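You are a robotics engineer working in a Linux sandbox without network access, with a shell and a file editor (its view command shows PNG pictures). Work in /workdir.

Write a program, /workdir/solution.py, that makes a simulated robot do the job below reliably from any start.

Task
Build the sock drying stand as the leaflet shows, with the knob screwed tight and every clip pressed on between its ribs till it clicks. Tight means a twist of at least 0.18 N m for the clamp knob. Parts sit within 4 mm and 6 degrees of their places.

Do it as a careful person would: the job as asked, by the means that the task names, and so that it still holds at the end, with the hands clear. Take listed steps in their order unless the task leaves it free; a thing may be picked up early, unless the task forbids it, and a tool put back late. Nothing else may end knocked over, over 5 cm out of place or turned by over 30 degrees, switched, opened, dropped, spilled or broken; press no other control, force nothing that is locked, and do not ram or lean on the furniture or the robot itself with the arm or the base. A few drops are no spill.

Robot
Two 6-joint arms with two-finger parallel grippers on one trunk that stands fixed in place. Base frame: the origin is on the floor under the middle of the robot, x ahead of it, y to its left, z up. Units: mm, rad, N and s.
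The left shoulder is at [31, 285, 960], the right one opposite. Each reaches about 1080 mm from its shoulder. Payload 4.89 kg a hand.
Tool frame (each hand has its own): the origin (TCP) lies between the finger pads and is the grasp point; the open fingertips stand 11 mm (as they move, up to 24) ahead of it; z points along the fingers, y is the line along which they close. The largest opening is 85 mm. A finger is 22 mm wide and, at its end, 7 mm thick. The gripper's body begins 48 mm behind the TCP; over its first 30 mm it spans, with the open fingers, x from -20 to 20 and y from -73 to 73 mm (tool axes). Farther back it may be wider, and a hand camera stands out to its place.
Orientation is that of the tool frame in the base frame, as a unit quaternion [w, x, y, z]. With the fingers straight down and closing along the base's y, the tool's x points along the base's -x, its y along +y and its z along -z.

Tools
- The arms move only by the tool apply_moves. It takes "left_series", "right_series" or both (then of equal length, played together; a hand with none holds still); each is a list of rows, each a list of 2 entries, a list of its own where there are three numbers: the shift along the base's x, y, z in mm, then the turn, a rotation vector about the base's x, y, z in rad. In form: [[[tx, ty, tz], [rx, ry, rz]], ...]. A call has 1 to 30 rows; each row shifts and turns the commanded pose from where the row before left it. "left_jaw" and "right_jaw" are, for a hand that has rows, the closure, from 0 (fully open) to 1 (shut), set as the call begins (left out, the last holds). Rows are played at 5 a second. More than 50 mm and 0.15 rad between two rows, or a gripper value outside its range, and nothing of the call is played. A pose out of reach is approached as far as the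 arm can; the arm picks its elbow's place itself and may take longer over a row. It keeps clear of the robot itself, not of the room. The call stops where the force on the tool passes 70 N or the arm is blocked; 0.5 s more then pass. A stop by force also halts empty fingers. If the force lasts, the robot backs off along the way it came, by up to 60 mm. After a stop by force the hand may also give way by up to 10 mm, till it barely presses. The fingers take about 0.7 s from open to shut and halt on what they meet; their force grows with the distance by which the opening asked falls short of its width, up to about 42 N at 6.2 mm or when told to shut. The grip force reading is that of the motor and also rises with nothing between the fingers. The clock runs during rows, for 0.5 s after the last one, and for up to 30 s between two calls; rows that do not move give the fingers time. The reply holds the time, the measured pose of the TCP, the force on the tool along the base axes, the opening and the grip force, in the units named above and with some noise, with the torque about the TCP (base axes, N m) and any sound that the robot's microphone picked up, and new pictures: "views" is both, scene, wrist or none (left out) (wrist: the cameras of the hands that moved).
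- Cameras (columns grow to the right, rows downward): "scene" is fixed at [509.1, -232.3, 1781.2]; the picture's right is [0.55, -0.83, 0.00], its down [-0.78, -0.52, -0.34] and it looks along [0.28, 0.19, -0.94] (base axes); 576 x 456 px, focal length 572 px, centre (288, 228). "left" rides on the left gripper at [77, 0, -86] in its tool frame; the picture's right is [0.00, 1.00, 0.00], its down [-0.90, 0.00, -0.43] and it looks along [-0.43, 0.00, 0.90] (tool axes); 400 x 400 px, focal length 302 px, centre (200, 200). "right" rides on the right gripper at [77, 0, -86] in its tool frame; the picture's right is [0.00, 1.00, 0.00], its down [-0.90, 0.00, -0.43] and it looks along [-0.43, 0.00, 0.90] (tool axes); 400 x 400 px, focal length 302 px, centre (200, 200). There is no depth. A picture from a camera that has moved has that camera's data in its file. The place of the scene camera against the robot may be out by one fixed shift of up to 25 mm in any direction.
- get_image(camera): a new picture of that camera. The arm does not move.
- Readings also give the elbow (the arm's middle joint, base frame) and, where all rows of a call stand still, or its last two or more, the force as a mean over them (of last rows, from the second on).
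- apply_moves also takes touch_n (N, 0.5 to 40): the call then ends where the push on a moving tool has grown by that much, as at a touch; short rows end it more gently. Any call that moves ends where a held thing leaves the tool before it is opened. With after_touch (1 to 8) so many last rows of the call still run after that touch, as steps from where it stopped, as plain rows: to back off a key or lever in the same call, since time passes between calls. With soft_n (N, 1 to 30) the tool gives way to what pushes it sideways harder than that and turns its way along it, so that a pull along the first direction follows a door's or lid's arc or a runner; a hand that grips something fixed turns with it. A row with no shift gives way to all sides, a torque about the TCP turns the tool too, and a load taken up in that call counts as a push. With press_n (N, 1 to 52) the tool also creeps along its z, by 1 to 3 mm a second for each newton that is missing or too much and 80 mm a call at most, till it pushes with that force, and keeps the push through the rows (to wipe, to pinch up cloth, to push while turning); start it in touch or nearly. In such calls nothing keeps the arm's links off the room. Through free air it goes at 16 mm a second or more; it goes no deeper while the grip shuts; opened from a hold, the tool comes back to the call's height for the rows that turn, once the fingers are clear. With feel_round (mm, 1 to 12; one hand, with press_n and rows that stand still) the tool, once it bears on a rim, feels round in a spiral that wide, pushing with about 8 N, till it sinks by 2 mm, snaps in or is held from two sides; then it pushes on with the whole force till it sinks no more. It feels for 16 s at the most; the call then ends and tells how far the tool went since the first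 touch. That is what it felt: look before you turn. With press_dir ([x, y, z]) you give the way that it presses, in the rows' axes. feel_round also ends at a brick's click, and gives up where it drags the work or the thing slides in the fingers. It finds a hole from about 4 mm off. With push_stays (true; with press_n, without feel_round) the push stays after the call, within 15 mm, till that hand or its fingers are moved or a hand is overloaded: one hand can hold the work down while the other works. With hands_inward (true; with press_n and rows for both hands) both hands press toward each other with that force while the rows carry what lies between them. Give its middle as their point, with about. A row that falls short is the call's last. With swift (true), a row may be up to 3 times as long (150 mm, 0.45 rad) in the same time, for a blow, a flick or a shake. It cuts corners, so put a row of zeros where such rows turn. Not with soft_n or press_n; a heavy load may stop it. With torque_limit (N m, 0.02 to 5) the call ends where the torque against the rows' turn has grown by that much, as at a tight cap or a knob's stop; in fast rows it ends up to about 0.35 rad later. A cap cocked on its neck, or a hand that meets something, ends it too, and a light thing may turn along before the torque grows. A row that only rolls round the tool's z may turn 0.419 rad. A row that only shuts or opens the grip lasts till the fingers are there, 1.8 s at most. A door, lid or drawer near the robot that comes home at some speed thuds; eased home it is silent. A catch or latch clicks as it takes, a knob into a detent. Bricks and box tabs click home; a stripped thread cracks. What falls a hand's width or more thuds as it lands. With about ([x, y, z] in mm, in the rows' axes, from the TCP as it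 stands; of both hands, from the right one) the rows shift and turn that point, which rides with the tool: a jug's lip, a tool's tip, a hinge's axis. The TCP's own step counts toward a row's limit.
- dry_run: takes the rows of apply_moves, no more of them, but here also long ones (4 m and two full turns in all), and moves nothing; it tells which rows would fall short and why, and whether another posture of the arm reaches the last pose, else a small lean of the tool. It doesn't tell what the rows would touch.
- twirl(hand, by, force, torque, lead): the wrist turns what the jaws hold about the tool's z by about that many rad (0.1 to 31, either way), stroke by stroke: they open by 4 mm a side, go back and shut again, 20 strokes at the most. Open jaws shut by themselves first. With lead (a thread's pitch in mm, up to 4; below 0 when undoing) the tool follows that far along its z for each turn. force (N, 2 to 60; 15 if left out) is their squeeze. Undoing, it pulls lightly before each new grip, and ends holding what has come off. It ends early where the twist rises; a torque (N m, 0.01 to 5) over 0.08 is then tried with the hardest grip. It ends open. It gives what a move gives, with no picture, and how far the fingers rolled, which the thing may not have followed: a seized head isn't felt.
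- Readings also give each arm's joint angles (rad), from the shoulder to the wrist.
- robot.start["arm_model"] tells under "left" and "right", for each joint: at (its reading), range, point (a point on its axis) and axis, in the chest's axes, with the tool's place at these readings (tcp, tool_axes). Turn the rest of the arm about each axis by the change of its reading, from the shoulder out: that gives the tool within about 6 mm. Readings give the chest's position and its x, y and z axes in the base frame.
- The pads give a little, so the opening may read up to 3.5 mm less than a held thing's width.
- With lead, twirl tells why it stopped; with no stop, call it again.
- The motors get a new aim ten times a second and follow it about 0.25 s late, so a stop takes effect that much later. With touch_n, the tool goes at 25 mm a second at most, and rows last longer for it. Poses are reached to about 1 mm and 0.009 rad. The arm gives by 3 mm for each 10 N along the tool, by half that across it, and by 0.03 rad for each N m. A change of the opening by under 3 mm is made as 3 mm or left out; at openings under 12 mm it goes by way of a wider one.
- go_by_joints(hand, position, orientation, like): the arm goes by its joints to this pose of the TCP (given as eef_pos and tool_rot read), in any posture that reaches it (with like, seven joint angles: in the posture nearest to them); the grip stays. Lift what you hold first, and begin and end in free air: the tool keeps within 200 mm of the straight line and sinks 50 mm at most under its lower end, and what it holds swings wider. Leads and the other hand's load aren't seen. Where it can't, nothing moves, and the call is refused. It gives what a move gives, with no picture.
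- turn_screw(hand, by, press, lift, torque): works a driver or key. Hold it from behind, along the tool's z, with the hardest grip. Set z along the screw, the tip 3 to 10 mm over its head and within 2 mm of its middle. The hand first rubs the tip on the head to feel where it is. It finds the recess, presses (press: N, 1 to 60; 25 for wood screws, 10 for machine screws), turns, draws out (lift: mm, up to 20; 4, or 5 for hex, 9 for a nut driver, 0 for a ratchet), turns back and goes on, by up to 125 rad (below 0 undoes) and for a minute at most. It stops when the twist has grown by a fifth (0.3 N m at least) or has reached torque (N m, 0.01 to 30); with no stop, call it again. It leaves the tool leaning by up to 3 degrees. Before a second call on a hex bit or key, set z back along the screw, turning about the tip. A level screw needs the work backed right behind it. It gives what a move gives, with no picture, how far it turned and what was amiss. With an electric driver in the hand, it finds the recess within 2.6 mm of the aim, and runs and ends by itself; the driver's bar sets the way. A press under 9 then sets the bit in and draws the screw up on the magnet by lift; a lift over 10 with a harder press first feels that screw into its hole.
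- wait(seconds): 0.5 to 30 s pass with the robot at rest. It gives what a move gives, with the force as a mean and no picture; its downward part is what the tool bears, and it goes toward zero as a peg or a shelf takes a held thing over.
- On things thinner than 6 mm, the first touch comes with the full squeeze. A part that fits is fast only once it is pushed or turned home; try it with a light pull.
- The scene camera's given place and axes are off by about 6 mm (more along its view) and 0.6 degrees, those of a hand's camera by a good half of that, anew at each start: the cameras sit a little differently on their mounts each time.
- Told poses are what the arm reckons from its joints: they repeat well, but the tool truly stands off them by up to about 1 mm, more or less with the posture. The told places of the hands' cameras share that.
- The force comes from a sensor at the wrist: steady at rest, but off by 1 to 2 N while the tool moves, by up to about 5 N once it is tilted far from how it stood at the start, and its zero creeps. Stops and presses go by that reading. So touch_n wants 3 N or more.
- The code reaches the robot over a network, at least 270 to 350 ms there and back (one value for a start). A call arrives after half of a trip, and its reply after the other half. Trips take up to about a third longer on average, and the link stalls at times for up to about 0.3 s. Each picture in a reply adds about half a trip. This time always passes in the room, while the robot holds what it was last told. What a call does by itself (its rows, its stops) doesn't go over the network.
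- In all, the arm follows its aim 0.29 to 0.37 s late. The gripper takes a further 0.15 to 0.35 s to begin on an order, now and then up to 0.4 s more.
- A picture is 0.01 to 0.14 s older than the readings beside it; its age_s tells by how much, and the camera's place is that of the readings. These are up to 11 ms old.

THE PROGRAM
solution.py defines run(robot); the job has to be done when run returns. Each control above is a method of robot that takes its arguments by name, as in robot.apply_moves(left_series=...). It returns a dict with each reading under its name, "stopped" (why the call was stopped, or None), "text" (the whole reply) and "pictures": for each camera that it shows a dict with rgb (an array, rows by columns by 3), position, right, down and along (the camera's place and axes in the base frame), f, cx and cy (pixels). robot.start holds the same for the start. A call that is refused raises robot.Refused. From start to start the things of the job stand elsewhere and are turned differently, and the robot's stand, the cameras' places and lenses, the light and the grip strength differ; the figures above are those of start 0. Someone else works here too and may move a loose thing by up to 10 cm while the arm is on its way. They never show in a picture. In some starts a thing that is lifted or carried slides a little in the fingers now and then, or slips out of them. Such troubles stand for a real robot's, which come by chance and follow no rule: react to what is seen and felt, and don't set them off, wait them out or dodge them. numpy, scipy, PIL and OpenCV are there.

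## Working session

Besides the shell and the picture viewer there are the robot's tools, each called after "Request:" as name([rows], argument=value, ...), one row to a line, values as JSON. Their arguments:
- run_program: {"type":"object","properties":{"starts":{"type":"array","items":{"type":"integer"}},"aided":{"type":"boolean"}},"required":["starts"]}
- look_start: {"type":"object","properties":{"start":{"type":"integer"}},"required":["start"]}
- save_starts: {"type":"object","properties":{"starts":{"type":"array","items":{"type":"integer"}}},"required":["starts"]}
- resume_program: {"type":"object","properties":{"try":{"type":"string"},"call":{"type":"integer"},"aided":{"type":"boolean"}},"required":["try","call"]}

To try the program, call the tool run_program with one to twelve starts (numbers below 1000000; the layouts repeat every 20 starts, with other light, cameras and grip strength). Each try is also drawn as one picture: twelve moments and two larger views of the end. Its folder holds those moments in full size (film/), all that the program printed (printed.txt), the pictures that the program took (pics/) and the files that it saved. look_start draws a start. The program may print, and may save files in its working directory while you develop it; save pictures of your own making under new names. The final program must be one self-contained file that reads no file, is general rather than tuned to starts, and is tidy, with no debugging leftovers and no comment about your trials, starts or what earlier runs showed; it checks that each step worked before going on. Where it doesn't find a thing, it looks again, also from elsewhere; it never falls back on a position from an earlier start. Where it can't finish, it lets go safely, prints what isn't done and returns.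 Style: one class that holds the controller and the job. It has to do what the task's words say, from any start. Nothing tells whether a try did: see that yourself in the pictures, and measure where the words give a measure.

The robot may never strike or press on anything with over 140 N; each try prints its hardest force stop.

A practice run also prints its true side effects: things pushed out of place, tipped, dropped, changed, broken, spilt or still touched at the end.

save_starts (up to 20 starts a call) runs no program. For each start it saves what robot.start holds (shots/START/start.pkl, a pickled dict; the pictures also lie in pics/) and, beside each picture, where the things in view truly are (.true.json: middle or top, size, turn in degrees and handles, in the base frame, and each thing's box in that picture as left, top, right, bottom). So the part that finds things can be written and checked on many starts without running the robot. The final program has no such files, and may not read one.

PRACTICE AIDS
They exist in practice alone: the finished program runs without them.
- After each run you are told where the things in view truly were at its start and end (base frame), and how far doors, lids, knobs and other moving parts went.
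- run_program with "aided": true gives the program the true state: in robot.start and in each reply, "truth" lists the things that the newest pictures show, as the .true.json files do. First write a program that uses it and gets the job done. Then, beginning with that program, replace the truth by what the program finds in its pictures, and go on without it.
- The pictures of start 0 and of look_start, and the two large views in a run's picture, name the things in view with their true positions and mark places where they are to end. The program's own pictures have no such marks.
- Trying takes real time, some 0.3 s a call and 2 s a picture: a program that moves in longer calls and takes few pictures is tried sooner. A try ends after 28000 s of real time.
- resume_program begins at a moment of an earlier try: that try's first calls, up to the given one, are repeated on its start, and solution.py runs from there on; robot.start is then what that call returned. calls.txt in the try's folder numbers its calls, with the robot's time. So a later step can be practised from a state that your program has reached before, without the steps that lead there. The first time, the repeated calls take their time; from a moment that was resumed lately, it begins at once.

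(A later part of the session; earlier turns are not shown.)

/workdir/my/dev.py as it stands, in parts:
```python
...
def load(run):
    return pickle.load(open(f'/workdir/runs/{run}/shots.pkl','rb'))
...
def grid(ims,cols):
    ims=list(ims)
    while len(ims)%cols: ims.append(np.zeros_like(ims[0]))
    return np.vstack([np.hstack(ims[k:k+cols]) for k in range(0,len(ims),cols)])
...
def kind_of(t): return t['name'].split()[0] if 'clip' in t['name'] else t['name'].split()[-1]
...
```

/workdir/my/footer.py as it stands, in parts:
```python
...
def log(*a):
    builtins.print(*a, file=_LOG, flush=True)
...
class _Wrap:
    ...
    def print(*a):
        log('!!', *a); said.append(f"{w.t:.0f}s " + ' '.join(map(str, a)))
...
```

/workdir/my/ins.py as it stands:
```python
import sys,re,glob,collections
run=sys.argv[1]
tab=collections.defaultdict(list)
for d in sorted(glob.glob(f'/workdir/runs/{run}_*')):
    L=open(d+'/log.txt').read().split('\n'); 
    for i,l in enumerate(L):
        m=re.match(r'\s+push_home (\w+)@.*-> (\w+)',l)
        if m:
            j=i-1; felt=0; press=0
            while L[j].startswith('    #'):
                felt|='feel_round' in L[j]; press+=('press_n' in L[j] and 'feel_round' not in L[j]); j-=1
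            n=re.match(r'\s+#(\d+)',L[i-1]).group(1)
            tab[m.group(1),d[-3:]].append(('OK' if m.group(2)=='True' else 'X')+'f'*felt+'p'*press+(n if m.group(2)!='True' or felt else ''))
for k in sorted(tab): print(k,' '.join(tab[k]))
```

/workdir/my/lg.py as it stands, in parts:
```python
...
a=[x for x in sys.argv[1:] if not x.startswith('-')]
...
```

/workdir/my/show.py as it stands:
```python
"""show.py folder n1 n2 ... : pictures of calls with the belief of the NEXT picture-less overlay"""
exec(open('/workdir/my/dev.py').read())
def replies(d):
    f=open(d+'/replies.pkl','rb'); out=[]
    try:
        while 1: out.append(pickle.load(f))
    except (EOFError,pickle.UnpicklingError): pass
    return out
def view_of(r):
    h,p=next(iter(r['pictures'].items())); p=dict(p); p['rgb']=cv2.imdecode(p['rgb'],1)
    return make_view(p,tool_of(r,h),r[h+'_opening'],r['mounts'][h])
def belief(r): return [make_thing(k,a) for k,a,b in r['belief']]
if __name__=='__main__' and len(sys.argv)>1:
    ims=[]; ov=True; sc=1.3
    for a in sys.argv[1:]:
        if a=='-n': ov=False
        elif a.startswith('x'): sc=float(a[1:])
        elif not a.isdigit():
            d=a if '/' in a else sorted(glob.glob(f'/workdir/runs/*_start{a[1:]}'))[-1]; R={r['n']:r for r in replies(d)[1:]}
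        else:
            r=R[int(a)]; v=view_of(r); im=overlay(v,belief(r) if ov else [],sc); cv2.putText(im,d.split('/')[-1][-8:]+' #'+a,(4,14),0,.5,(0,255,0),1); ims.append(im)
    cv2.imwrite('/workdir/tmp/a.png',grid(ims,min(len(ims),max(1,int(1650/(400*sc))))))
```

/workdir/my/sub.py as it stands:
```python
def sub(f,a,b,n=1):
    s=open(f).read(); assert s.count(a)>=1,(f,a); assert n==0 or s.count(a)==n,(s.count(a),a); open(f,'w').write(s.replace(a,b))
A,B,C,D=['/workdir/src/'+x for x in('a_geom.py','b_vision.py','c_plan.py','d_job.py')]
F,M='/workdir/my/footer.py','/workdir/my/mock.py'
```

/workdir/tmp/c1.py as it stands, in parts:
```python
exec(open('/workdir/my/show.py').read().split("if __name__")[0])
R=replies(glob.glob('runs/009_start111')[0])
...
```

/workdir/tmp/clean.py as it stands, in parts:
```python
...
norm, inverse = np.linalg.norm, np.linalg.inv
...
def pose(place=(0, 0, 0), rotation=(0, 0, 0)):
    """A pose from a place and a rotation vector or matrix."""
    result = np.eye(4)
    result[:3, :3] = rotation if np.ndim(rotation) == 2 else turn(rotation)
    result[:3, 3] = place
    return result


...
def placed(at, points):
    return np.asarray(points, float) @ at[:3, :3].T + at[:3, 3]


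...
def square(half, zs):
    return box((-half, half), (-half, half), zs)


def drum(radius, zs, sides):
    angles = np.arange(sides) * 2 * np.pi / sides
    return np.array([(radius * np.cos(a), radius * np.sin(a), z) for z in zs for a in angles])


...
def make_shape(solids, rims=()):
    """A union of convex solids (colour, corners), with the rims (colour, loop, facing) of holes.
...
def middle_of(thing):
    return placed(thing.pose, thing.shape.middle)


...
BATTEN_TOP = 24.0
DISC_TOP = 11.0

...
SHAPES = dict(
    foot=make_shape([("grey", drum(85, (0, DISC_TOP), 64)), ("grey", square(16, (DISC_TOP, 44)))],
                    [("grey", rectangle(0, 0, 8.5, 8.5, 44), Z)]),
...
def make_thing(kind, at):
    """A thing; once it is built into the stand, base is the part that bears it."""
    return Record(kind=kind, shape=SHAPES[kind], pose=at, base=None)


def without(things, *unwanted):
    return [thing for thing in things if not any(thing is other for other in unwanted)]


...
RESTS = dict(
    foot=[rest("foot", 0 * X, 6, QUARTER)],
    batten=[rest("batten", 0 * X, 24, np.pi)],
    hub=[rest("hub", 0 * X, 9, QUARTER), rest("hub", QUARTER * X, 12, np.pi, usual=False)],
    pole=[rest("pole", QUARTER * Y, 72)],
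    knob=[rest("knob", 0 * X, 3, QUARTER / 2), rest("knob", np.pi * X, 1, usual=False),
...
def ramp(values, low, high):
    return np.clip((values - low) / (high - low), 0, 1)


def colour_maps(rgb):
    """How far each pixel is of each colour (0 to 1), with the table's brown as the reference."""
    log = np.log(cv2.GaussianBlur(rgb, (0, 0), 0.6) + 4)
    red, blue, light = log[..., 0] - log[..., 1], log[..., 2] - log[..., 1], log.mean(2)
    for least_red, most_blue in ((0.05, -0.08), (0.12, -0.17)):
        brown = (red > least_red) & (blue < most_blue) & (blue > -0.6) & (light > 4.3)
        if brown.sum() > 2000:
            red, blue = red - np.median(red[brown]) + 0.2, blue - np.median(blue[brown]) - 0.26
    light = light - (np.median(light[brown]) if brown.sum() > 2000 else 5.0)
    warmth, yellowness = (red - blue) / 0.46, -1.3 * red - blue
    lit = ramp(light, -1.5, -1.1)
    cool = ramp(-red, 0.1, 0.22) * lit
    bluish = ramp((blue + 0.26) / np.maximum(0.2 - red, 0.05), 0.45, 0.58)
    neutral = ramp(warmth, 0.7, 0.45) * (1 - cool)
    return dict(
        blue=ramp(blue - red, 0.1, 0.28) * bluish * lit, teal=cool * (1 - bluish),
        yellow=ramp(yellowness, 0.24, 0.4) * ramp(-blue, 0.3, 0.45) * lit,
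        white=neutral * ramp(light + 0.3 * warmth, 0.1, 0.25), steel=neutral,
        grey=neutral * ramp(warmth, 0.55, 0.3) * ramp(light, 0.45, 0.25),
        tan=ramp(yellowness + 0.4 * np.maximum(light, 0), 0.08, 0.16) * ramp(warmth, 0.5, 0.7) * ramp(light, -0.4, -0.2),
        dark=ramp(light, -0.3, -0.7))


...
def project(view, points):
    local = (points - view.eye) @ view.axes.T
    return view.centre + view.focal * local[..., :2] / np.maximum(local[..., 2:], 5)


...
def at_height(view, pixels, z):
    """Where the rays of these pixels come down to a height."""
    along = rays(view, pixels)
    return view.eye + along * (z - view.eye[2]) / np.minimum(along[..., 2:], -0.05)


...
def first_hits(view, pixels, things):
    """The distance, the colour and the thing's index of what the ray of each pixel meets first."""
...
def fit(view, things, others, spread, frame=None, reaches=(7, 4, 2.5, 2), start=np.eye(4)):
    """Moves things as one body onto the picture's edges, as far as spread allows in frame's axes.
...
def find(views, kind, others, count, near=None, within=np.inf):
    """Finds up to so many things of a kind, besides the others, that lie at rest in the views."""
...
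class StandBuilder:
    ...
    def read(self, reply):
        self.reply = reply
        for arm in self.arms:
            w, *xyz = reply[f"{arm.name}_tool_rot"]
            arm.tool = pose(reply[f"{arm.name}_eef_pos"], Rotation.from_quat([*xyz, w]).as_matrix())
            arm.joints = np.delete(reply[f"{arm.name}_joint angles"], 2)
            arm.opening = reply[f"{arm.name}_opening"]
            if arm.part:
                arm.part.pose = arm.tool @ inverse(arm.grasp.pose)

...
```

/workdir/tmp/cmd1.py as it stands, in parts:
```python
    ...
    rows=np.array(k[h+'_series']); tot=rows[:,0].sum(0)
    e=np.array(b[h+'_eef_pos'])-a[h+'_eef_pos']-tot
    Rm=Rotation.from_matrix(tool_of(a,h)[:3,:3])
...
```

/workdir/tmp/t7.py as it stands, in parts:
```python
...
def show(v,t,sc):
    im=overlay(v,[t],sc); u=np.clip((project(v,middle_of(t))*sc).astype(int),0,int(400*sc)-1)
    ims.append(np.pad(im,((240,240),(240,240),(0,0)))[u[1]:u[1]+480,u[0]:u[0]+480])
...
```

View /workdir/tmp/a.png

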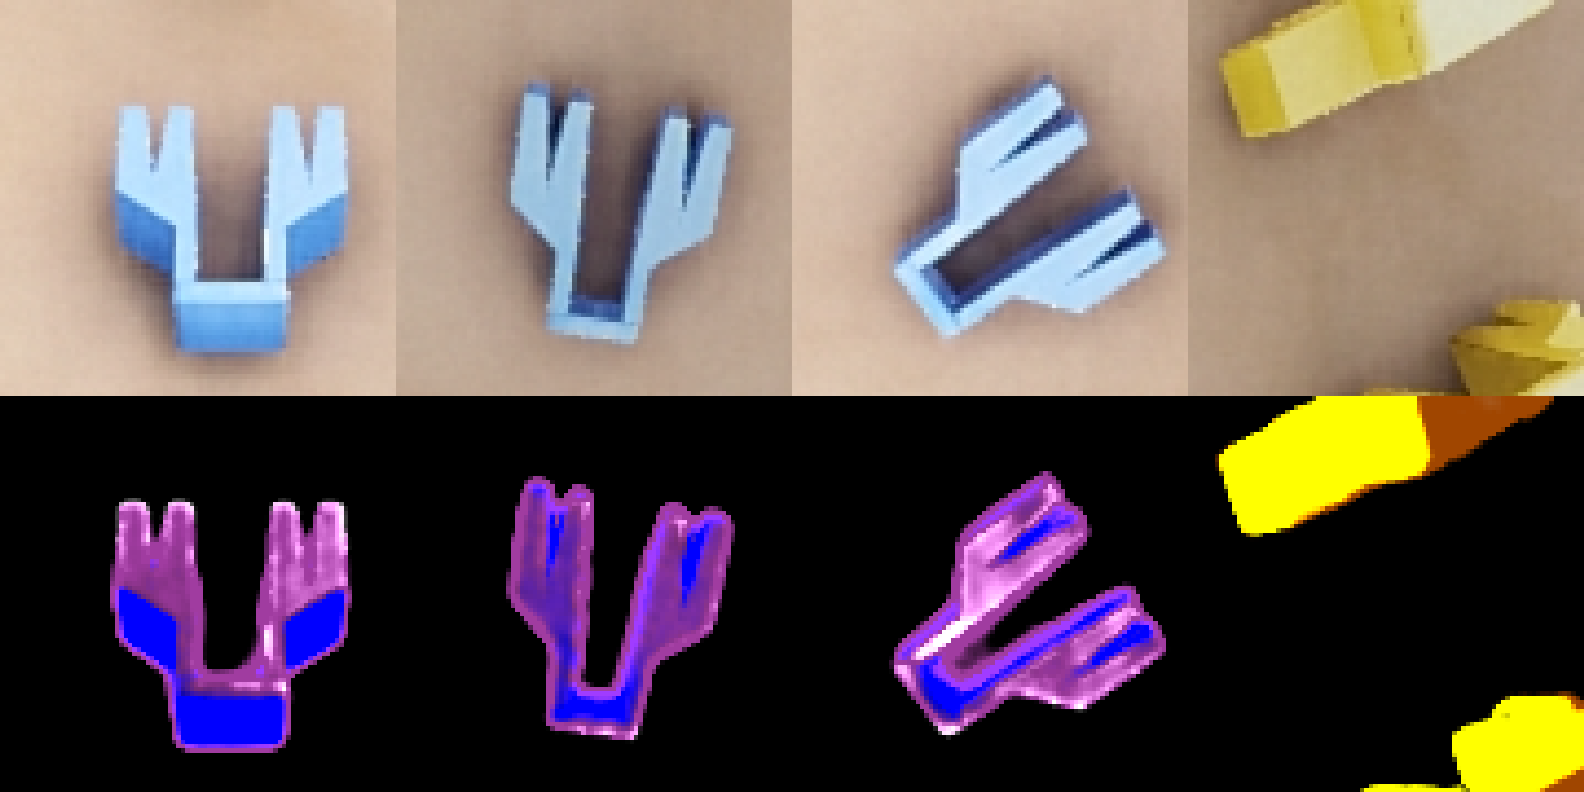

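```bash
cd /workdir && cat > tmp/px1.py <<'EOF'
"""labelled pixels: things whose belief agrees with the truth, refitted; eroded silhouettes"""
exec(open('/workdir/my/show.py').read().split("if __name__")[0])
rng=np.random.default_rng(0)
def mid(t): return middle_of(t) if t.kind!='arm' else placed(t.pose,(62,0,-1.5))
def good_things(r,nxt):
    T=r['truth']; T=T['things'] if isinstance(T,dict) else T
    out=[];bad=[]
    for t in T:
        k=kind_of(t)
        c=[b for rr in nxt for b in belief(rr) if b.kind==k and norm(mid(b)-t['centre'])<3.5 and abs(np.degrees(np.arccos(np.clip(b.pose[2,2],-1,1)))-t['tilt'])<4]
        if c: out.append(min(c,key=lambda b:norm(mid(b)-t['centre'])))
        else: bad.append(t)
    return out,bad
DATA=[]
for d in sorted(glob.glob(f'runs/{sys.argv[1]}_*')):
    R=[r for r in replies(d)[1:] if r['pictures']]
    for i,r in enumerate(R):
        if i>=12 and i%3: continue
        v=view_of(r); good,bad=good_things(r,R[i:i+2]+R[6:7])
        if i<6: 
            h=next(iter(r['pictures'])); v.eye=v.eye+v.gripper.pose[:3,:3]@(R[7]['mounts'][h]-r['mounts'][h])
        fixed=[b for b in belief(R[max(i,6)]) if b.kind=='leaflet']
        ys,xs=np.mgrid[1:400:2,1:400:2]; pix=np.column_stack([xs.ravel(),ys.ravel()])
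        things=[v.gripper]+good+fixed
        dep,col,own=first_hits(v,pix,things)
        names=np.array(['table']+['finger']+[t.kind for t in things[1:]])[own+1]
        lab=np.char.add(np.char.add(names,':'),col)
        p=at_height(v,pix,740); okt=(p[:,0]>640)&(p[:,0]<1000)&(np.abs(p[:,1])<550)
        u,inv=np.unique(lab,return_inverse=True); inv=inv.reshape(200,200)
        blk=np.zeros((400,400),np.uint8)
        for t in bad:
            l,tp,rt,bt=t.get('box',[0,0,0,0]) if 0 else (0,0,0,0)
            c=project(v,np.array(t['centre'])); rad=norm(t['size'])/2/max(60,norm(v.eye-t['centre']))*330
            cv2.circle(blk,tuple(int(x) for x in np.clip(c,-2000,2000)),int(rad),1,-1)
        e=dict(start=d[-3:],n=r['n'],hand=next(iter(r['pictures'])),px={},png=next(iter(r['pictures'].values()))['rgb'])
        for k,name in enumerate(u):
            m=cv2.erode((inv==k).astype(np.uint8),np.ones((7,7) if name.startswith(('table','leaf','batten','finger','foot')) else (3,3),np.uint8)).astype(bool)&(blk[1::2,1::2]==0)
            if name.startswith('table'): m&=okt.reshape(200,200)
            if m.sum()>3: e['px'][name]=pix[m.ravel()][rng.permutation(m.sum())[:400]].astype(np.int16)
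        DATA.append(e)
pickle.dump(DATA,open(f'tmp/px{sys.argv[1]}.pkl','wb')); print(len(DATA))
EOF
time python3 tmp/px1.py 009; cat > tmp/px2.py <<'EOF'
exec(open('/workdir/my/dev.py').read())
D=pickle.load(open('tmp/px009.pkl','rb'))
import collections
A=collections.defaultdict(list)
for e in D:
    rgb=cv2.imdecode(e['png'],1).astype(np.float32); L=np.log(cv2.GaussianBlur(rgb,(0,0),.6)+4)
    F=np.dstack([L[...,0]-L[...,1],L[...,2]-L[...,1],L.mean(2)])
    for k,p in e['px'].items(): A[e['start'],e['hand'][0],k].append(F[p[:,1],p[:,0]])
keys=['table:','leaflet:white','arm:white','foot:grey','finger:dark','batten:tan']
print(keys)
for s,h in sorted({k[:2] for k in A}):
    print(s,h,' | '.join(('%5.2f %5.2f %3.1f'%tuple(np.median(np.vstack(A[s,h,k]),0)) if (s,h,k) in A else ' '*15) for k in keys))
EOF
python3 tmp/px2.py
```

```text
469
['table:', 'leaflet:white', 'arm:white', 'foot:grey', 'finger:dark', 'batten:tan']
100 l  0.21 -0.23 4.9 |  0.03 -0.05 5.4 |  0.02 -0.02 5.4 |  0.01  0.00 4.8 |  0.11 -0.09 4.0 |                
100 r  0.23 -0.24 5.1 |  0.04 -0.07 5.5 |  0.00 -0.01 5.5 |  0.02 -0.01 4.8 |  0.12 -0.10 4.0 |                
101 l  0.22 -0.24 5.1 |  0.00 -0.02 5.5 |  0.00 -0.00 5.6 |  0.01 -0.01 5.0 |  0.11 -0.10 4.4 |                
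101 r  0.24 -0.27 5.1 |  0.08 -0.08 5.5 |  0.06 -0.05 5.5 |  0.05 -0.03 4.8 |  0.16 -0.12 4.2 |                
104 l  0.16 -0.20 5.3 |  0.00 -0.03 5.5 |  0.00 -0.00 5.6 | -0.00  0.01 5.1 |  0.09 -0.08 4.4 |                
104 r  0.19 -0.24 5.1 |  0.04 -0.07 5.4 |  0.02 -0.03 5.5 |  0.02 -0.02 4.9 |  0.12 -0.12 4.2 |                
108 l  0.23 -0.28 4.9 |  0.04 -0.08 5.3 |  0.03 -0.04 5.4 |  0.00 -0.03 4.6 |  0.11 -0.13 4.0 |                
108 r  0.27 -0.28 4.9 |  0.08 -0.08 5.4 |  0.06 -0.04 5.4 |  0.04 -0.03 4.6 |  0.16 -0.14 3.9 |                
110 l  0.16 -0.16 5.2 |  0.01 -0.01 5.5 |  0.00  0.00 5.5 | -0.03  0.07 5.0 |  0.08 -0.05 4.2 |                
110 r  0.20 -0.21 5.1 |  0.06 -0.06 5.5 |  0.04 -0.02 5.5 |  0.02 -0.00 4.9 |  0.12 -0.10 4.2 |                
111 l  0.12 -0.11 5.2 | -0.00  0.01 5.4 | -0.00  0.01 5.5 |                 |  0.03  0.02 4.4 |                
111 r  0.14 -0.13 5.2 |  0.01 -0.02 5.4 |  0.00 -0.01 5.5 | -0.03  0.06 5.1 |  0.05 -0.00 4.3 |                
113 l  0.19 -0.27 5.2 |  0.00 -0.01 5.6 |  0.00 -0.00 5.6 |  0.01 -0.05 5.0 |  0.09 -0.14 4.2 |                
113 r  0.32 -0.34 5.1 |  0.13 -0.16 5.4 |  0.00 -0.09 5.5 |  0.15 -0.13 5.0 |  0.22 -0.21 4.1 |                
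115 l  0.22 -0.21 4.9 |  0.05 -0.05 5.4 |  0.04 -0.03 5.4 |                 |  0.09 -0.06 4.2 |                
115 r  0.18 -0.21 4.9 |  0.02 -0.06 5.3 |  0.01 -0.03 5.3 | -0.04  0.02 4.7 |  0.06 -0.08 4.0 |                
116 l  0.16 -0.21 5.0 |  0.01 -0.04 5.4 | -0.01 -0.01 5.4 | -0.02 -0.01 4.8 |  0.06 -0.08 4.1 |                
116 r  0.27 -0.29 4.9 |  0.11 -0.11 5.3 |  0.09 -0.07 5.4 |  0.06 -0.05 4.7 |  0.18 -0.17 3.9 |  0.22 -0.40 5.2
117 l  0.22 -0.26 5.0 |  0.05 -0.06 5.4 |  0.04 -0.04 5.5 |  0.02 -0.03 4.8 |  0.12 -0.12 4.1 |                
117 r  0.18 -0.22 5.0 |  0.02 -0.03 5.4 |  0.02 -0.03 5.4 | -0.02  0.00 4.7 |  0.09 -0.08 4.0 |                
118 l  0.16 -0.25 5.1 |  0.02 -0.05 5.5 |  0.01 -0.03 5.5 | -0.02 -0.04 4.9 |  0.07 -0.12 4.2 |                
118 r  0.20 -0.27 5.1 |  0.06 -0.08 5.5 |  0.03 -0.04 5.5 |  0.02 -0.06 4.9 |  0.12 -0.14 4.2 |                
119 l  0.16 -0.20 5.0 |  0.01 -0.03 5.4 |  0.00 -0.01 5.5 | -0.05  0.03 4.8 |  0.05 -0.06 4.2 |                
119 r  0.18 -0.18 5.1 |  0.03 -0.02 5.5 |  0.02 -0.01 5.5 | -0.01  0.03 4.9 |  0.08 -0.06 4.1 |                
real	0m34.853s
user	0m59.244s
sys	0m3.462s
```

```bash
cd /workdir && cat > tmp/px3.py <<'EOF'
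exec(open('/workdir/my/dev.py').read())
D=pickle.load(open('tmp/px009.pkl','rb'))
import collections
def feats(rgb):
    log = np.log(cv2.GaussianBlur(rgb, (0, 0), 0.6) + 4)
    red, blue, light = log[..., 0] - log[..., 1], log[..., 2] - log[..., 1], log.mean(2)
    for least_red, most_blue in ((0.05, -0.08), (0.12, -0.17)):
        brown = (red > least_red) & (blue < most_blue) & (blue > -0.6) & (light > 4.3)
        if brown.sum() > 2000:
            red, blue = red - np.median(red[brown]) + 0.2, blue - np.median(blue[brown]) - 0.26
    t=(np.median(light[brown]) if brown.sum() > 2000 else 5.0)
    return np.dstack([red,blue,light-t,log.max(2),log[..., 0] - log[..., 1], log[..., 2] - log[..., 1]])
A=collections.defaultdict(list)
for j,e in enumerate(D):
    F=feats(cv2.imdecode(e['png'],1).astype(np.float32))
    for k,p in e['px'].items(): A[k].append(np.column_stack([F[p[:,1],p[:,0]],np.full(len(p),j)]))
A={k:np.vstack(v) for k,v in A.items()}
pickle.dump(A,open('tmp/feat.pkl','wb'))
print({k:len(v) for k,v in A.items()})
C={'table:':(30,80,150),'finger:dark':(90,90,90),'foot:grey':(200,60,200),'batten:tan':(0,150,255),'arm:white':(255,255,255),'hub:teal':(200,200,0),'knob:teal':(200,200,0),'blue:blue':(255,60,60),'yellow:yellow':(0,255,255)}
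ims=[]
for lo,hi in ((0,4.5),(4.5,5),(5,5.25),(5.25,5.42),(5.42,5.5),(5.5,6)):
    im=np.zeros((520,520,3),np.uint8)
    def xy(f): return np.clip(np.column_stack([330+f[:,0]*420,190-f[:,1]*420]),0,519).astype(int)
    for g in np.arange(-.8,.8,.2):
        im[np.clip(int(190-g*420),0,519),:]=40+40*(abs(g)<.01); im[:,np.clip(int(330+g*420),0,519)]=40+40*(abs(g)<.01)
    for k,c in C.items():
        f=A[k]; f=f[(f[:,3]>lo)&(f[:,3]<=hi)]; f=f[np.random.permutation(len(f))[:5000]]
        p=xy(f); im[p[:,1],p[:,0]]=c
    cv2.putText(im,f'{lo}-{hi}',(4,14),0,.5,(0,255,0),1); ims.append(im)
cv2.imwrite('tmp/a.png',grid(ims,3))
EOF
python3 tmp/px3.py
```

```text
{np.str_('arm:white'): 63488, np.str_('finger:dark'): 162000, np.str_('hub:teal'): 38022, np.str_('leaflet:white'): 64033, np.str_('pole:teal'): 7359, np.str_('pole:white'): 23257, np.str_('table:'): 179484, np.str_('pole:steel'): 3805, np.str_('blue:blue'): 52205, np.str_('knob:teal'): 24899, np.str_('pole:mirror'): 2847, np.str_('yellow:yellow'): 41159, np.str_('foot:grey'): 49790, np.str_('batten:tan'): 400}
```

View /workdir/tmp/a.png

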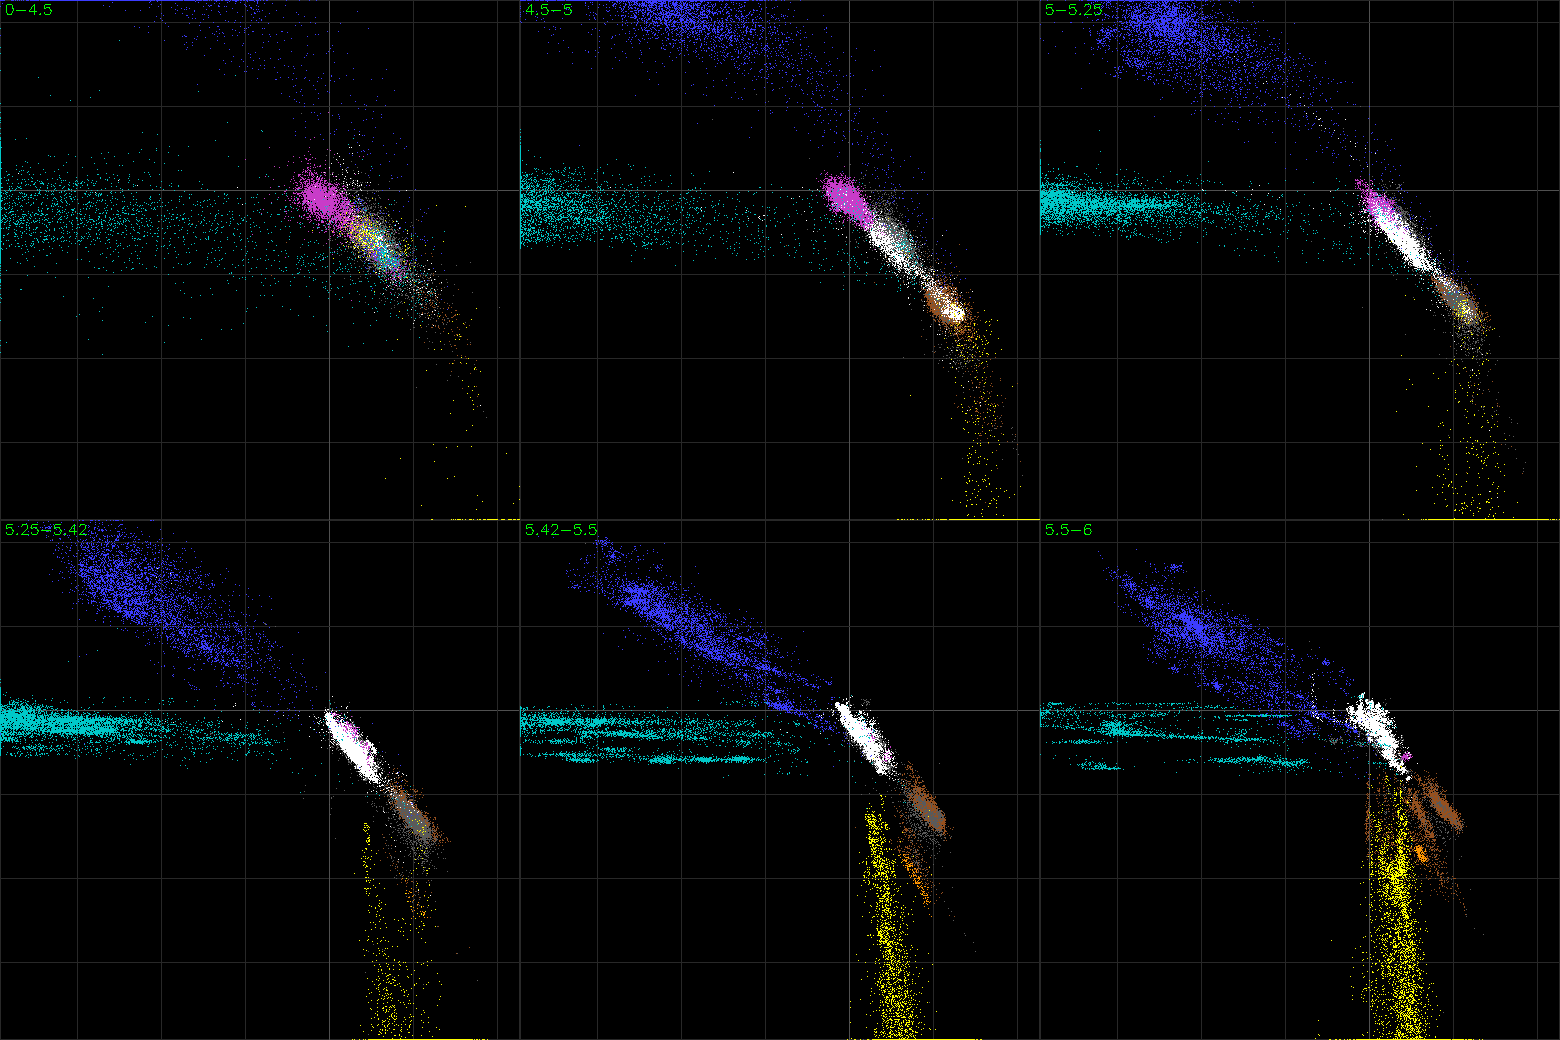

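```bash
cd /workdir
cat > tmp/px4.py <<'EOF'
exec(open('/workdir/my/dev.py').read())
A=pickle.load(open('tmp/feat.pkl','rb'))
C={'table:':(30,80,150),'foot:grey':(200,60,200),'batten:tan':(0,150,255),'arm:white':(255,255,255),'hub:teal':(200,200,0),'knob:teal':(200,200,0),'blue:blue':(255,60,60),'yellow:yellow':(0,255,255)}
ims=[]
for lo,hi in ((5.25,5.42),(5.42,5.5),(5.5,6)):
    im=np.zeros((520,520,3),np.uint8)
    def xy(f): return np.clip(np.column_stack([300+f[:,4]*600,190-f[:,5]*600]),0,519).astype(int)
    for g in np.arange(-.8,.8,.1):
        im[np.clip(int(190-g*600),0,519),:]=40+40*(abs(g)<.01); im[:,np.clip(int(300+g*600),0,519)]=40+40*(abs(g)<.01)
    for k,c in C.items():
        f=A[k]; f=f[(f[:,3]>lo)&(f[:,3]<=hi)]; f=f[np.random.permutation(len(f))[:9000]]
        p=xy(f); im[p[:,1],p[:,0]]=c
    cv2.putText(im,f'raw {lo}-{hi}',(4,14),0,.5,(0,255,0),1); ims.append(im)
cv2.imwrite('tmp/a.png',grid(ims,3))
EOF
python3 tmp/px4.py
```

```text
(no output)
```

View /workdir/tmp/a.png

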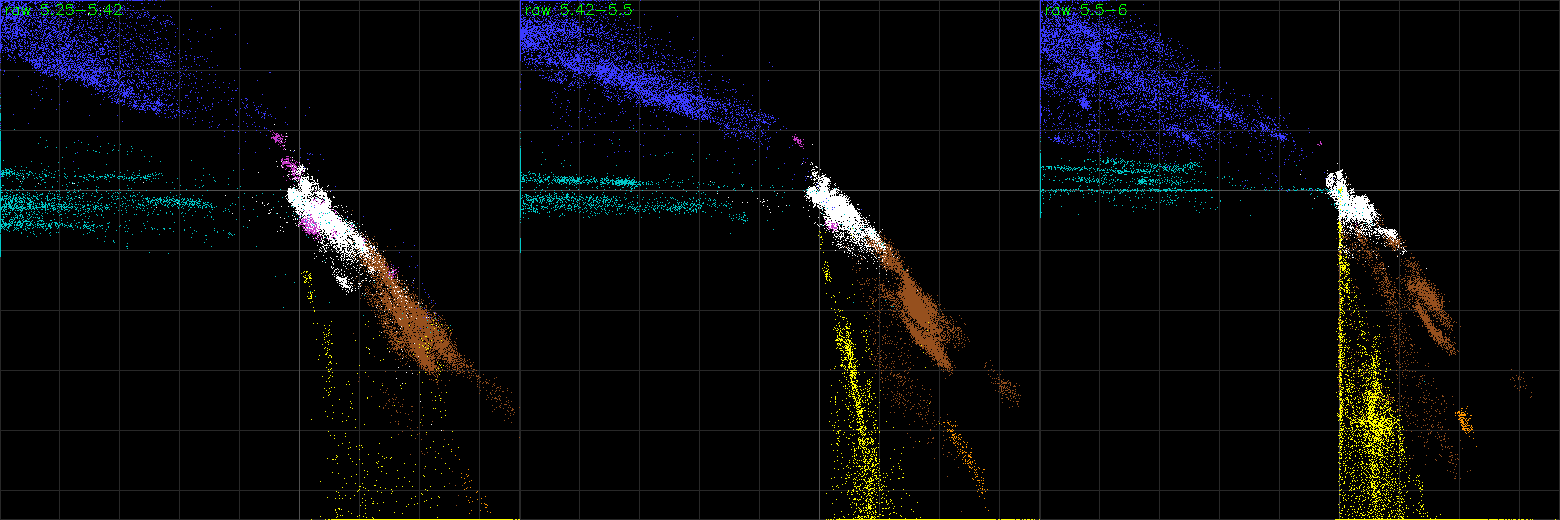

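```bash
cd /workdir && cat > my/cases.py <<'EOF'
"""cases.py RUN: pictures with the things whose belief agrees with the truth -> tmp/casesRUN.pkl"""
exec(open('/workdir/my/show.py').read().split("if __name__")[0])
def mid(t): return middle_of(t) if t.kind!='arm' else placed(t.pose,(62,0,-1.5))
out=[]
for d in sorted(glob.glob(f'runs/{sys.argv[1]}_*')):
    R=[r for r in replies(d)[1:] if r['pictures']]
    if len(R)<8: continue
    for i,r in enumerate(R):
        T=r.get('truth'); T=T['things'] if isinstance(T,dict) else T
        if not T: continue
        good=[];bad=[]
        for t in T:
            k=kind_of(t)
            c=[(b,bb[2]) for rr in R[i:i+2]+R[6:7] for b,bb in zip(belief(rr),rr['belief']) if b.kind==k and norm(mid(b)-t['centre'])<4.5 and abs(np.degrees(np.arccos(np.clip(b.pose[2,2],-1,1)))-t['tilt'])<4]
            if c:
                b,base=min(c,key=lambda b:norm(mid(b[0])-t['centre'])); good.append((k,b.pose,base,t))
            else: bad.append(t)
        h=next(iter(r['pictures']))
        rr={k:r[k] for k in ('pictures','n',h+'_eef_pos',h+'_tool_rot',h+'_opening')}; rr['mounts']=R[max(i,7)]['mounts']
        out.append(dict(start=d.split('start')[-1],r=rr,good=good,bad=bad,fixed=[(k,a) for k,a,b in R[max(i,6)]['belief'] if k in('leaflet','batten')]))
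pickle.dump(out,open(f'tmp/cases{sys.argv[1]}.pkl','wb')); print(len(out))
EOF
cat > my/score.py <<'EOF'
"""score.py RUN [find]: share of the fits of things that are truly there; with find, how find() does"""
exec(open('/workdir/my/show.py').read().split("if __name__")[0])
import collections, multiprocessing
def mid(t): return middle_of(t) if t.kind!='arm' else placed(t.pose,(62,0,-1.5))
C=[c for run in sys.argv[1].split(',') for c in pickle.load(open(f'tmp/cases{run}.pkl','rb'))]
def work(j):
    c=C[j]; r=c['r']; v=view_of(r); out=[]
    things=[make_thing(k,a) for k,a,b,t in c['good']]; fixed=[make_thing(k,a) for k,a in c['fixed'] if k=='leaflet' or not any(t.kind==k for t in things)]
    if 'find' in sys.argv:
        if r[next(iter(r['pictures']))+'_opening']<84 or j%2: return out
        for t in [g[3] for g in c['good']]+c['bad']:
            k=kind_of(t); m=np.array(t['centre'])
            if k not in RESTS or t['foot_top_z'][0]>770 or k=='pole' and t['tilt']<45: continue
            px=project(v,m)
            if abs(px[0]-200)>110 or not 70<px[1]<230 or norm(v.eye-m)>450 or (k in('foot','batten') and r['n']<7): continue
            oth=[x for x in things if norm(mid(x)-m)>6]+[f for f in fixed if f.kind!=k]
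            f=find([v],k,oth,1,m,60)
            ok=f and norm(mid(f[0])-m)<6 and abs(np.degrees(np.arccos(np.clip(f[0].pose[2,2],-1,1)))-t['tilt'])<6
            out.append((k,'ok' if ok else 'wrong' if f else 'none',c['start'],r['n'],t['centre'],t['tilt']))
        return out
    for th,(k,a,base,t) in zip(things,c['good']):
        m=middle_of(th)
        if norm(v.eye-m)>300 or np.abs(project(v,m)-v.centre).max()>140: continue
        res=fit(v,[th],[v.gripper]+without(things,th)+fixed,(2,2,1.5,.01,.01,.03))
        where='built' if base else 'held' if t['foot_top_z'][0]>775 else 'lying'
        if res.count>25: out.append((k+' '+where,res.share,res.weakest,c['start'],r['n'],res.count))
    return out
with multiprocessing.Pool(2) as p: O=[o for os_ in p.map(work,range(len(C)),8) for o in os_]
G=collections.defaultdict(list)
for o in O: G[o[0]].append(o)
for k in sorted(G):
    if 'find' in sys.argv:
        print(k,collections.Counter(o[1] for o in G[k]),[f'{o[2]}#{o[3]}{o[1][0]}' for o in G[k] if o[1]!='ok'][:16])
    else:
        s=np.array([o[1] for o in G[k]]); w=np.array([o[2] for o in G[k]]); low=sorted(G[k],key=lambda o:o[1])[:6]
        print(f'{k:13s} n{len(s):4d} share p2 {np.percentile(s,2):.2f} p10 {np.percentile(s,10):.2f} med {np.median(s):.2f} fail {((s<.6)|(w<.3)).mean():.3f}',' '.join(f'{o[3]}#{o[4]}:{o[1]:.2f}' for o in low))
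EOF
export OMP_NUM_THREADS=1 OPENBLAS_NUM_THREADS=1; python3 my/cases.py 009 && time python3 my/score.py 009 && time python3 my/score.py 009 find
```

```text
1109
arm built     n 198 share p2 0.13 p10 0.76 med 0.95 fail 0.106 110#168:0.08 100#176:0.08 118#94:0.10 100#166:0.12 100#171:0.13 110#318:0.20
arm held      n  51 share p2 0.27 p10 0.41 med 0.85 fail 0.157 100#124:0.22 111#165:0.27 111#170:0.32 110#154:0.35 111#166:0.36 110#158:0.41
arm lying     n  69 share p2 0.63 p10 0.75 med 0.94 fail 0.000 111#162:0.61 108#42:0.61 110#13:0.66 110#150:0.67 119#177:0.71 100#70:0.74
blue built    n  61 share p2 0.57 p10 0.73 med 0.94 fail 0.033 116#259:0.09 100#293:0.57 111#228:0.60 110#383:0.66 116#250:0.70 110#252:0.71
blue held     n   9 share p2 0.57 p10 0.62 med 0.78 fail 0.111 116#229:0.56 111#237:0.63 116#228:0.67 117#42:0.77 110#271:0.78 110#230:0.86
blue lying    n 108 share p2 0.45 p10 0.74 med 0.94 fail 0.074 100#163:0.30 116#172:0.43 111#238:0.45 111#276:0.47 111#280:0.47 104#15:0.49
foot lying    n  65 share p2 0.77 p10 0.86 med 0.97 fail 0.000 117#251:0.76 101#14:0.77 117#19:0.80 117#66:0.80 119#14:0.81 117#208:0.81
hub built     n 110 share p2 0.21 p10 0.66 med 0.93 fail 0.091 110#207:0.06 110#245:0.19 110#318:0.21 110#347:0.24 110#325:0.25 110#361:0.29
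hub held      n   5 share p2 0.91 p10 0.93 med 0.96 fail 0.000 104#191:0.91 111#103:0.96 116#56:0.96 100#93:0.98 113#51:0.98
hub lying     n  27 share p2 0.83 p10 0.97 med 0.99 fail 0.000 117#26:0.68 104#184:0.96 113#44:0.96 118#33:0.97 111#86:0.98 113#15:0.98
knob built    n  43 share p2 0.15 p10 0.59 med 0.81 fail 0.116 110#347:0.04 110#332:0.17 110#318:0.25 116#218:0.51 110#361:0.56 110#203:0.69
knob held     n   5 share p2 0.69 p10 0.78 med 0.95 fail 0.000 118#98:0.67 111#184:0.94 110#172:0.95 116#128:0.96 100#197:0.98
knob lying    n  12 share p2 0.92 p10 0.94 med 0.97 fail 0.000 117#23:0.91 117#16:0.93 100#184:0.95 116#121:0.96 100#163:0.96 117#45:0.96
pole built    n  21 share p2 0.77 p10 0.87 med 0.94 fail 0.000 104#182:0.71 111#85:0.86 113#47:0.87 100#93:0.87 118#46:0.87 116#52:0.88
pole held     n   4 share p2 0.91 p10 0.92 med 0.97 fail 0.000 108#46:0.90 110#58:0.97 118#27:0.97 110#34:1.00
pole lying    n  97 share p2 0.78 p10 0.90 med 0.94 fail 0.000 118#32:0.73 116#47:0.76 113#43:0.78 117#128:0.81 117#114:0.82 117#113:0.86
yellow built  n  14 share p2 0.66 p10 0.70 med 0.92 fail 0.000 110#379:0.65 118#201:0.69 118#240:0.71 116#255:0.79 118#217:0.80 118#210:0.83
yellow held   n   1 share p2 0.94 p10 0.94 med 0.94 fail 0.000 100#298:0.94
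yellow lying  n  68 share p2 0.46 p10 0.58 med 0.94 fail 0.118 118#227:0.44 111#286:0.46 100#12:0.46 118#206:0.47 117#34:0.50 111#219:0.51
arm Counter({'ok': 40, 'wrong': 3}) ['111#11w', '113#105w', '113#125w']
blue Counter({'ok': 45, 'none': 10, 'wrong': 4}) ['111#239n', '111#241n', '111#255n', '111#257n', '111#259n', '111#271n', '111#271n', '111#273n', '111#282n', '111#286n', '116#171w', '116#171w', '116#173w', '116#173w']
foot Counter({'ok': 22, 'none': 2}) ['110#418n', '110#443n']
hub Counter({'ok': 12}) []
knob Counter({'ok': 11, 'none': 1}) ['104#280n']
pole Counter({'ok': 17, 'wrong': 3, 'none': 3}) ['117#177w', '117#209n', '117#231n', '117#252n', '119#125w', '119#131w']
yellow Counter({'ok': 35, 'none': 8}) ['111#5n', '111#271n', '111#282n', '118#203n', '118#207n', '118#209n', '118#247n', '118#249n']
real	0m19.976s
user	0m31.175s
sys	0m5.736s

real	0m42.060s
user	1m17.918s
sys	0m0.955s
```

```bash
cd /workdir && export OMP_NUM_THREADS=1 OPENBLAS_NUM_THREADS=1; cp -r src tmp/src_009 && python3 - <<'EOF'
exec(open('my/sub.py').read())
sub(B,'''    red, blue, light = log[..., 0] - log[..., 1], log[..., 2] - log[..., 1], log.mean(2)
    for least_red''','''    red, blue, light = log[..., 0] - log[..., 1], log[..., 2] - log[..., 1], log.mean(2)
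    glare = ramp(log.max(2), 5.2, 5.4)      # there the colours fade, and the cast with them
    pale_cool, pale_bluish = glare * ramp(-red, 0.04, 0.1), ramp(blue, 0.04, 0.075)
    pale_yellow = glare * ramp(-blue - 3 * np.maximum(red, 0), 0.03, 0.09)
    for least_red''')
sub(B,'''    cool = ramp(-red, 0.1, 0.22) * lit
    bluish = ramp((blue + 0.26) / np.maximum(0.2 - red, 0.05), 0.45, 0.58)
    neutral = ramp(warmth, 0.7, 0.45) * (1 - cool)
    return dict(
        blue=ramp(blue - red, 0.1, 0.28) * bluish * lit, teal=cool * (1 - bluish),
        yellow=ramp(yellowness, 0.24, 0.4) * ramp(-blue, 0.3, 0.45) * lit,
''','''    cool = np.maximum(ramp(-red, 0.1, 0.22) * lit, pale_cool)
    bluish = (1 - glare) * ramp((blue + 0.26) / np.maximum(0.2 - red, 0.05), 0.45, 0.58) + glare * pale_bluish
    neutral = ramp(warmth, 0.7, 0.45) * (1 - cool)
    return dict(
        blue=np.maximum(ramp(blue - red, 0.1, 0.28) * lit, pale_cool) * bluish, teal=cool * (1 - bluish),
        yellow=np.maximum(ramp(yellowness, 0.24, 0.4) * ramp(-blue, 0.3, 0.45) * lit, pale_yellow),
''')
sub(A,'''make_shape([("grey", drum(85, (0, DISC_TOP), 64)), ("grey", square(16, (DISC_TOP, 44)))],''','''make_shape([("grey", np.vstack([drum(85, (0, 8.6), 64), drum(81, (DISC_TOP,), 64)])),
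                     ("grey", square(16, (DISC_TOP, 44)))],''')
sub(A,'DISC_TOP = 11.0','DISC_TOP = 12.0')
EOF
python3 my/score.py 009 && python3 my/score.py 009 find
```

```text
arm built     n 198 share p2 0.13 p10 0.76 med 0.95 fail 0.106 110#168:0.08 118#94:0.09 100#176:0.10 100#166:0.11 100#171:0.13 110#318:0.20
arm held      n  51 share p2 0.27 p10 0.41 med 0.85 fail 0.157 100#124:0.22 111#165:0.27 111#170:0.32 110#154:0.35 111#166:0.36 110#158:0.41
arm lying     n  69 share p2 0.63 p10 0.75 med 0.94 fail 0.000 111#162:0.61 108#42:0.61 110#13:0.66 110#150:0.67 119#177:0.71 100#70:0.74
blue built    n  61 share p2 0.59 p10 0.75 med 0.95 fail 0.033 116#259:0.09 100#293:0.57 110#383:0.68 116#250:0.70 110#252:0.71 110#372:0.72
blue held     n   9 share p2 0.58 p10 0.65 med 0.86 fail 0.111 116#229:0.56 116#228:0.67 117#42:0.77 110#271:0.78 110#230:0.86 100#279:0.93
blue lying    n 108 share p2 0.50 p10 0.89 med 0.95 fail 0.028 100#163:0.30 116#172:0.43 104#15:0.49 117#56:0.61 117#23:0.81 116#206:0.85
foot lying    n  65 share p2 0.76 p10 0.90 med 0.98 fail 0.000 117#251:0.73 117#66:0.75 117#19:0.78 117#208:0.82 117#231:0.83 119#14:0.88
hub built     n 110 share p2 0.21 p10 0.67 med 0.93 fail 0.091 110#207:0.05 110#245:0.19 110#318:0.20 110#347:0.24 110#325:0.26 110#361:0.28
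hub held      n   5 share p2 0.77 p10 0.82 med 0.96 fail 0.000 111#103:0.76 104#191:0.91 116#56:0.96 100#93:0.98 113#51:0.99
hub lying     n  27 share p2 0.83 p10 0.97 med 0.99 fail 0.000 117#26:0.68 104#184:0.96 113#44:0.96 118#33:0.97 113#15:0.98 108#13:0.98
knob built    n  43 share p2 0.15 p10 0.57 med 0.82 fail 0.116 110#347:0.04 110#332:0.17 110#318:0.25 116#218:0.51 110#361:0.54 118#168:0.72
knob held     n   5 share p2 0.94 p10 0.94 med 0.97 fail 0.000 111#184:0.93 110#172:0.95 116#128:0.97 100#197:0.98 118#98:0.99
knob lying    n  12 share p2 0.92 p10 0.93 med 0.96 fail 0.000 117#23:0.91 117#16:0.93 100#184:0.95 116#121:0.96 100#163:0.96 117#45:0.96
pole built    n  21 share p2 0.79 p10 0.84 med 0.94 fail 0.000 104#182:0.77 111#85:0.81 100#93:0.84 113#47:0.87 118#46:0.87 116#52:0.88
pole held     n   4 share p2 0.91 p10 0.92 med 0.97 fail 0.000 108#46:0.90 110#58:0.97 118#27:0.97 110#34:1.00
pole lying    n  97 share p2 0.76 p10 0.90 med 0.94 fail 0.000 118#32:0.69 116#47:0.76 113#43:0.76 117#128:0.87 110#92:0.87 117#114:0.89
yellow built  n  14 share p2 0.81 p10 0.86 med 0.95 fail 0.000 116#255:0.80 110#379:0.84 118#240:0.91 100#327:0.95 118#191:0.95 100#307:0.95
yellow held   n   1 share p2 0.94 p10 0.94 med 0.94 fail 0.000 100#298:0.94
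yellow lying  n  68 share p2 0.59 p10 0.89 med 0.95 fail 0.029 100#12:0.46 117#34:0.50 118#255:0.77 100#181:0.78 116#247:0.81 104#12:0.85
arm Counter({'ok': 39, 'wrong': 3, 'none': 1}) ['111#11w', '113#105w', '113#109n', '113#125w']
blue Counter({'ok': 55, 'wrong': 4}) ['116#171w', '116#171w', '116#173w', '116#173w']
foot Counter({'ok': 22, 'none': 2}) ['110#418n', '110#443n']
hub Counter({'ok': 12}) []
knob Counter({'ok': 11, 'none': 1}) ['104#280n']
pole Counter({'ok': 17, 'none': 4, 'wrong': 2}) ['117#177w', '117#209n', '117#231n', '117#252n', '119#125w', '119#131n']
yellow Counter({'ok': 43}) []
```

```bash
cd /workdir && python3 my/show.py s110 168 207 318 154 s100 124 s111 165 s116 171 s113 105 109 s104 280 s117 177 s119 125 x1.02
```

```text
(no output)
```

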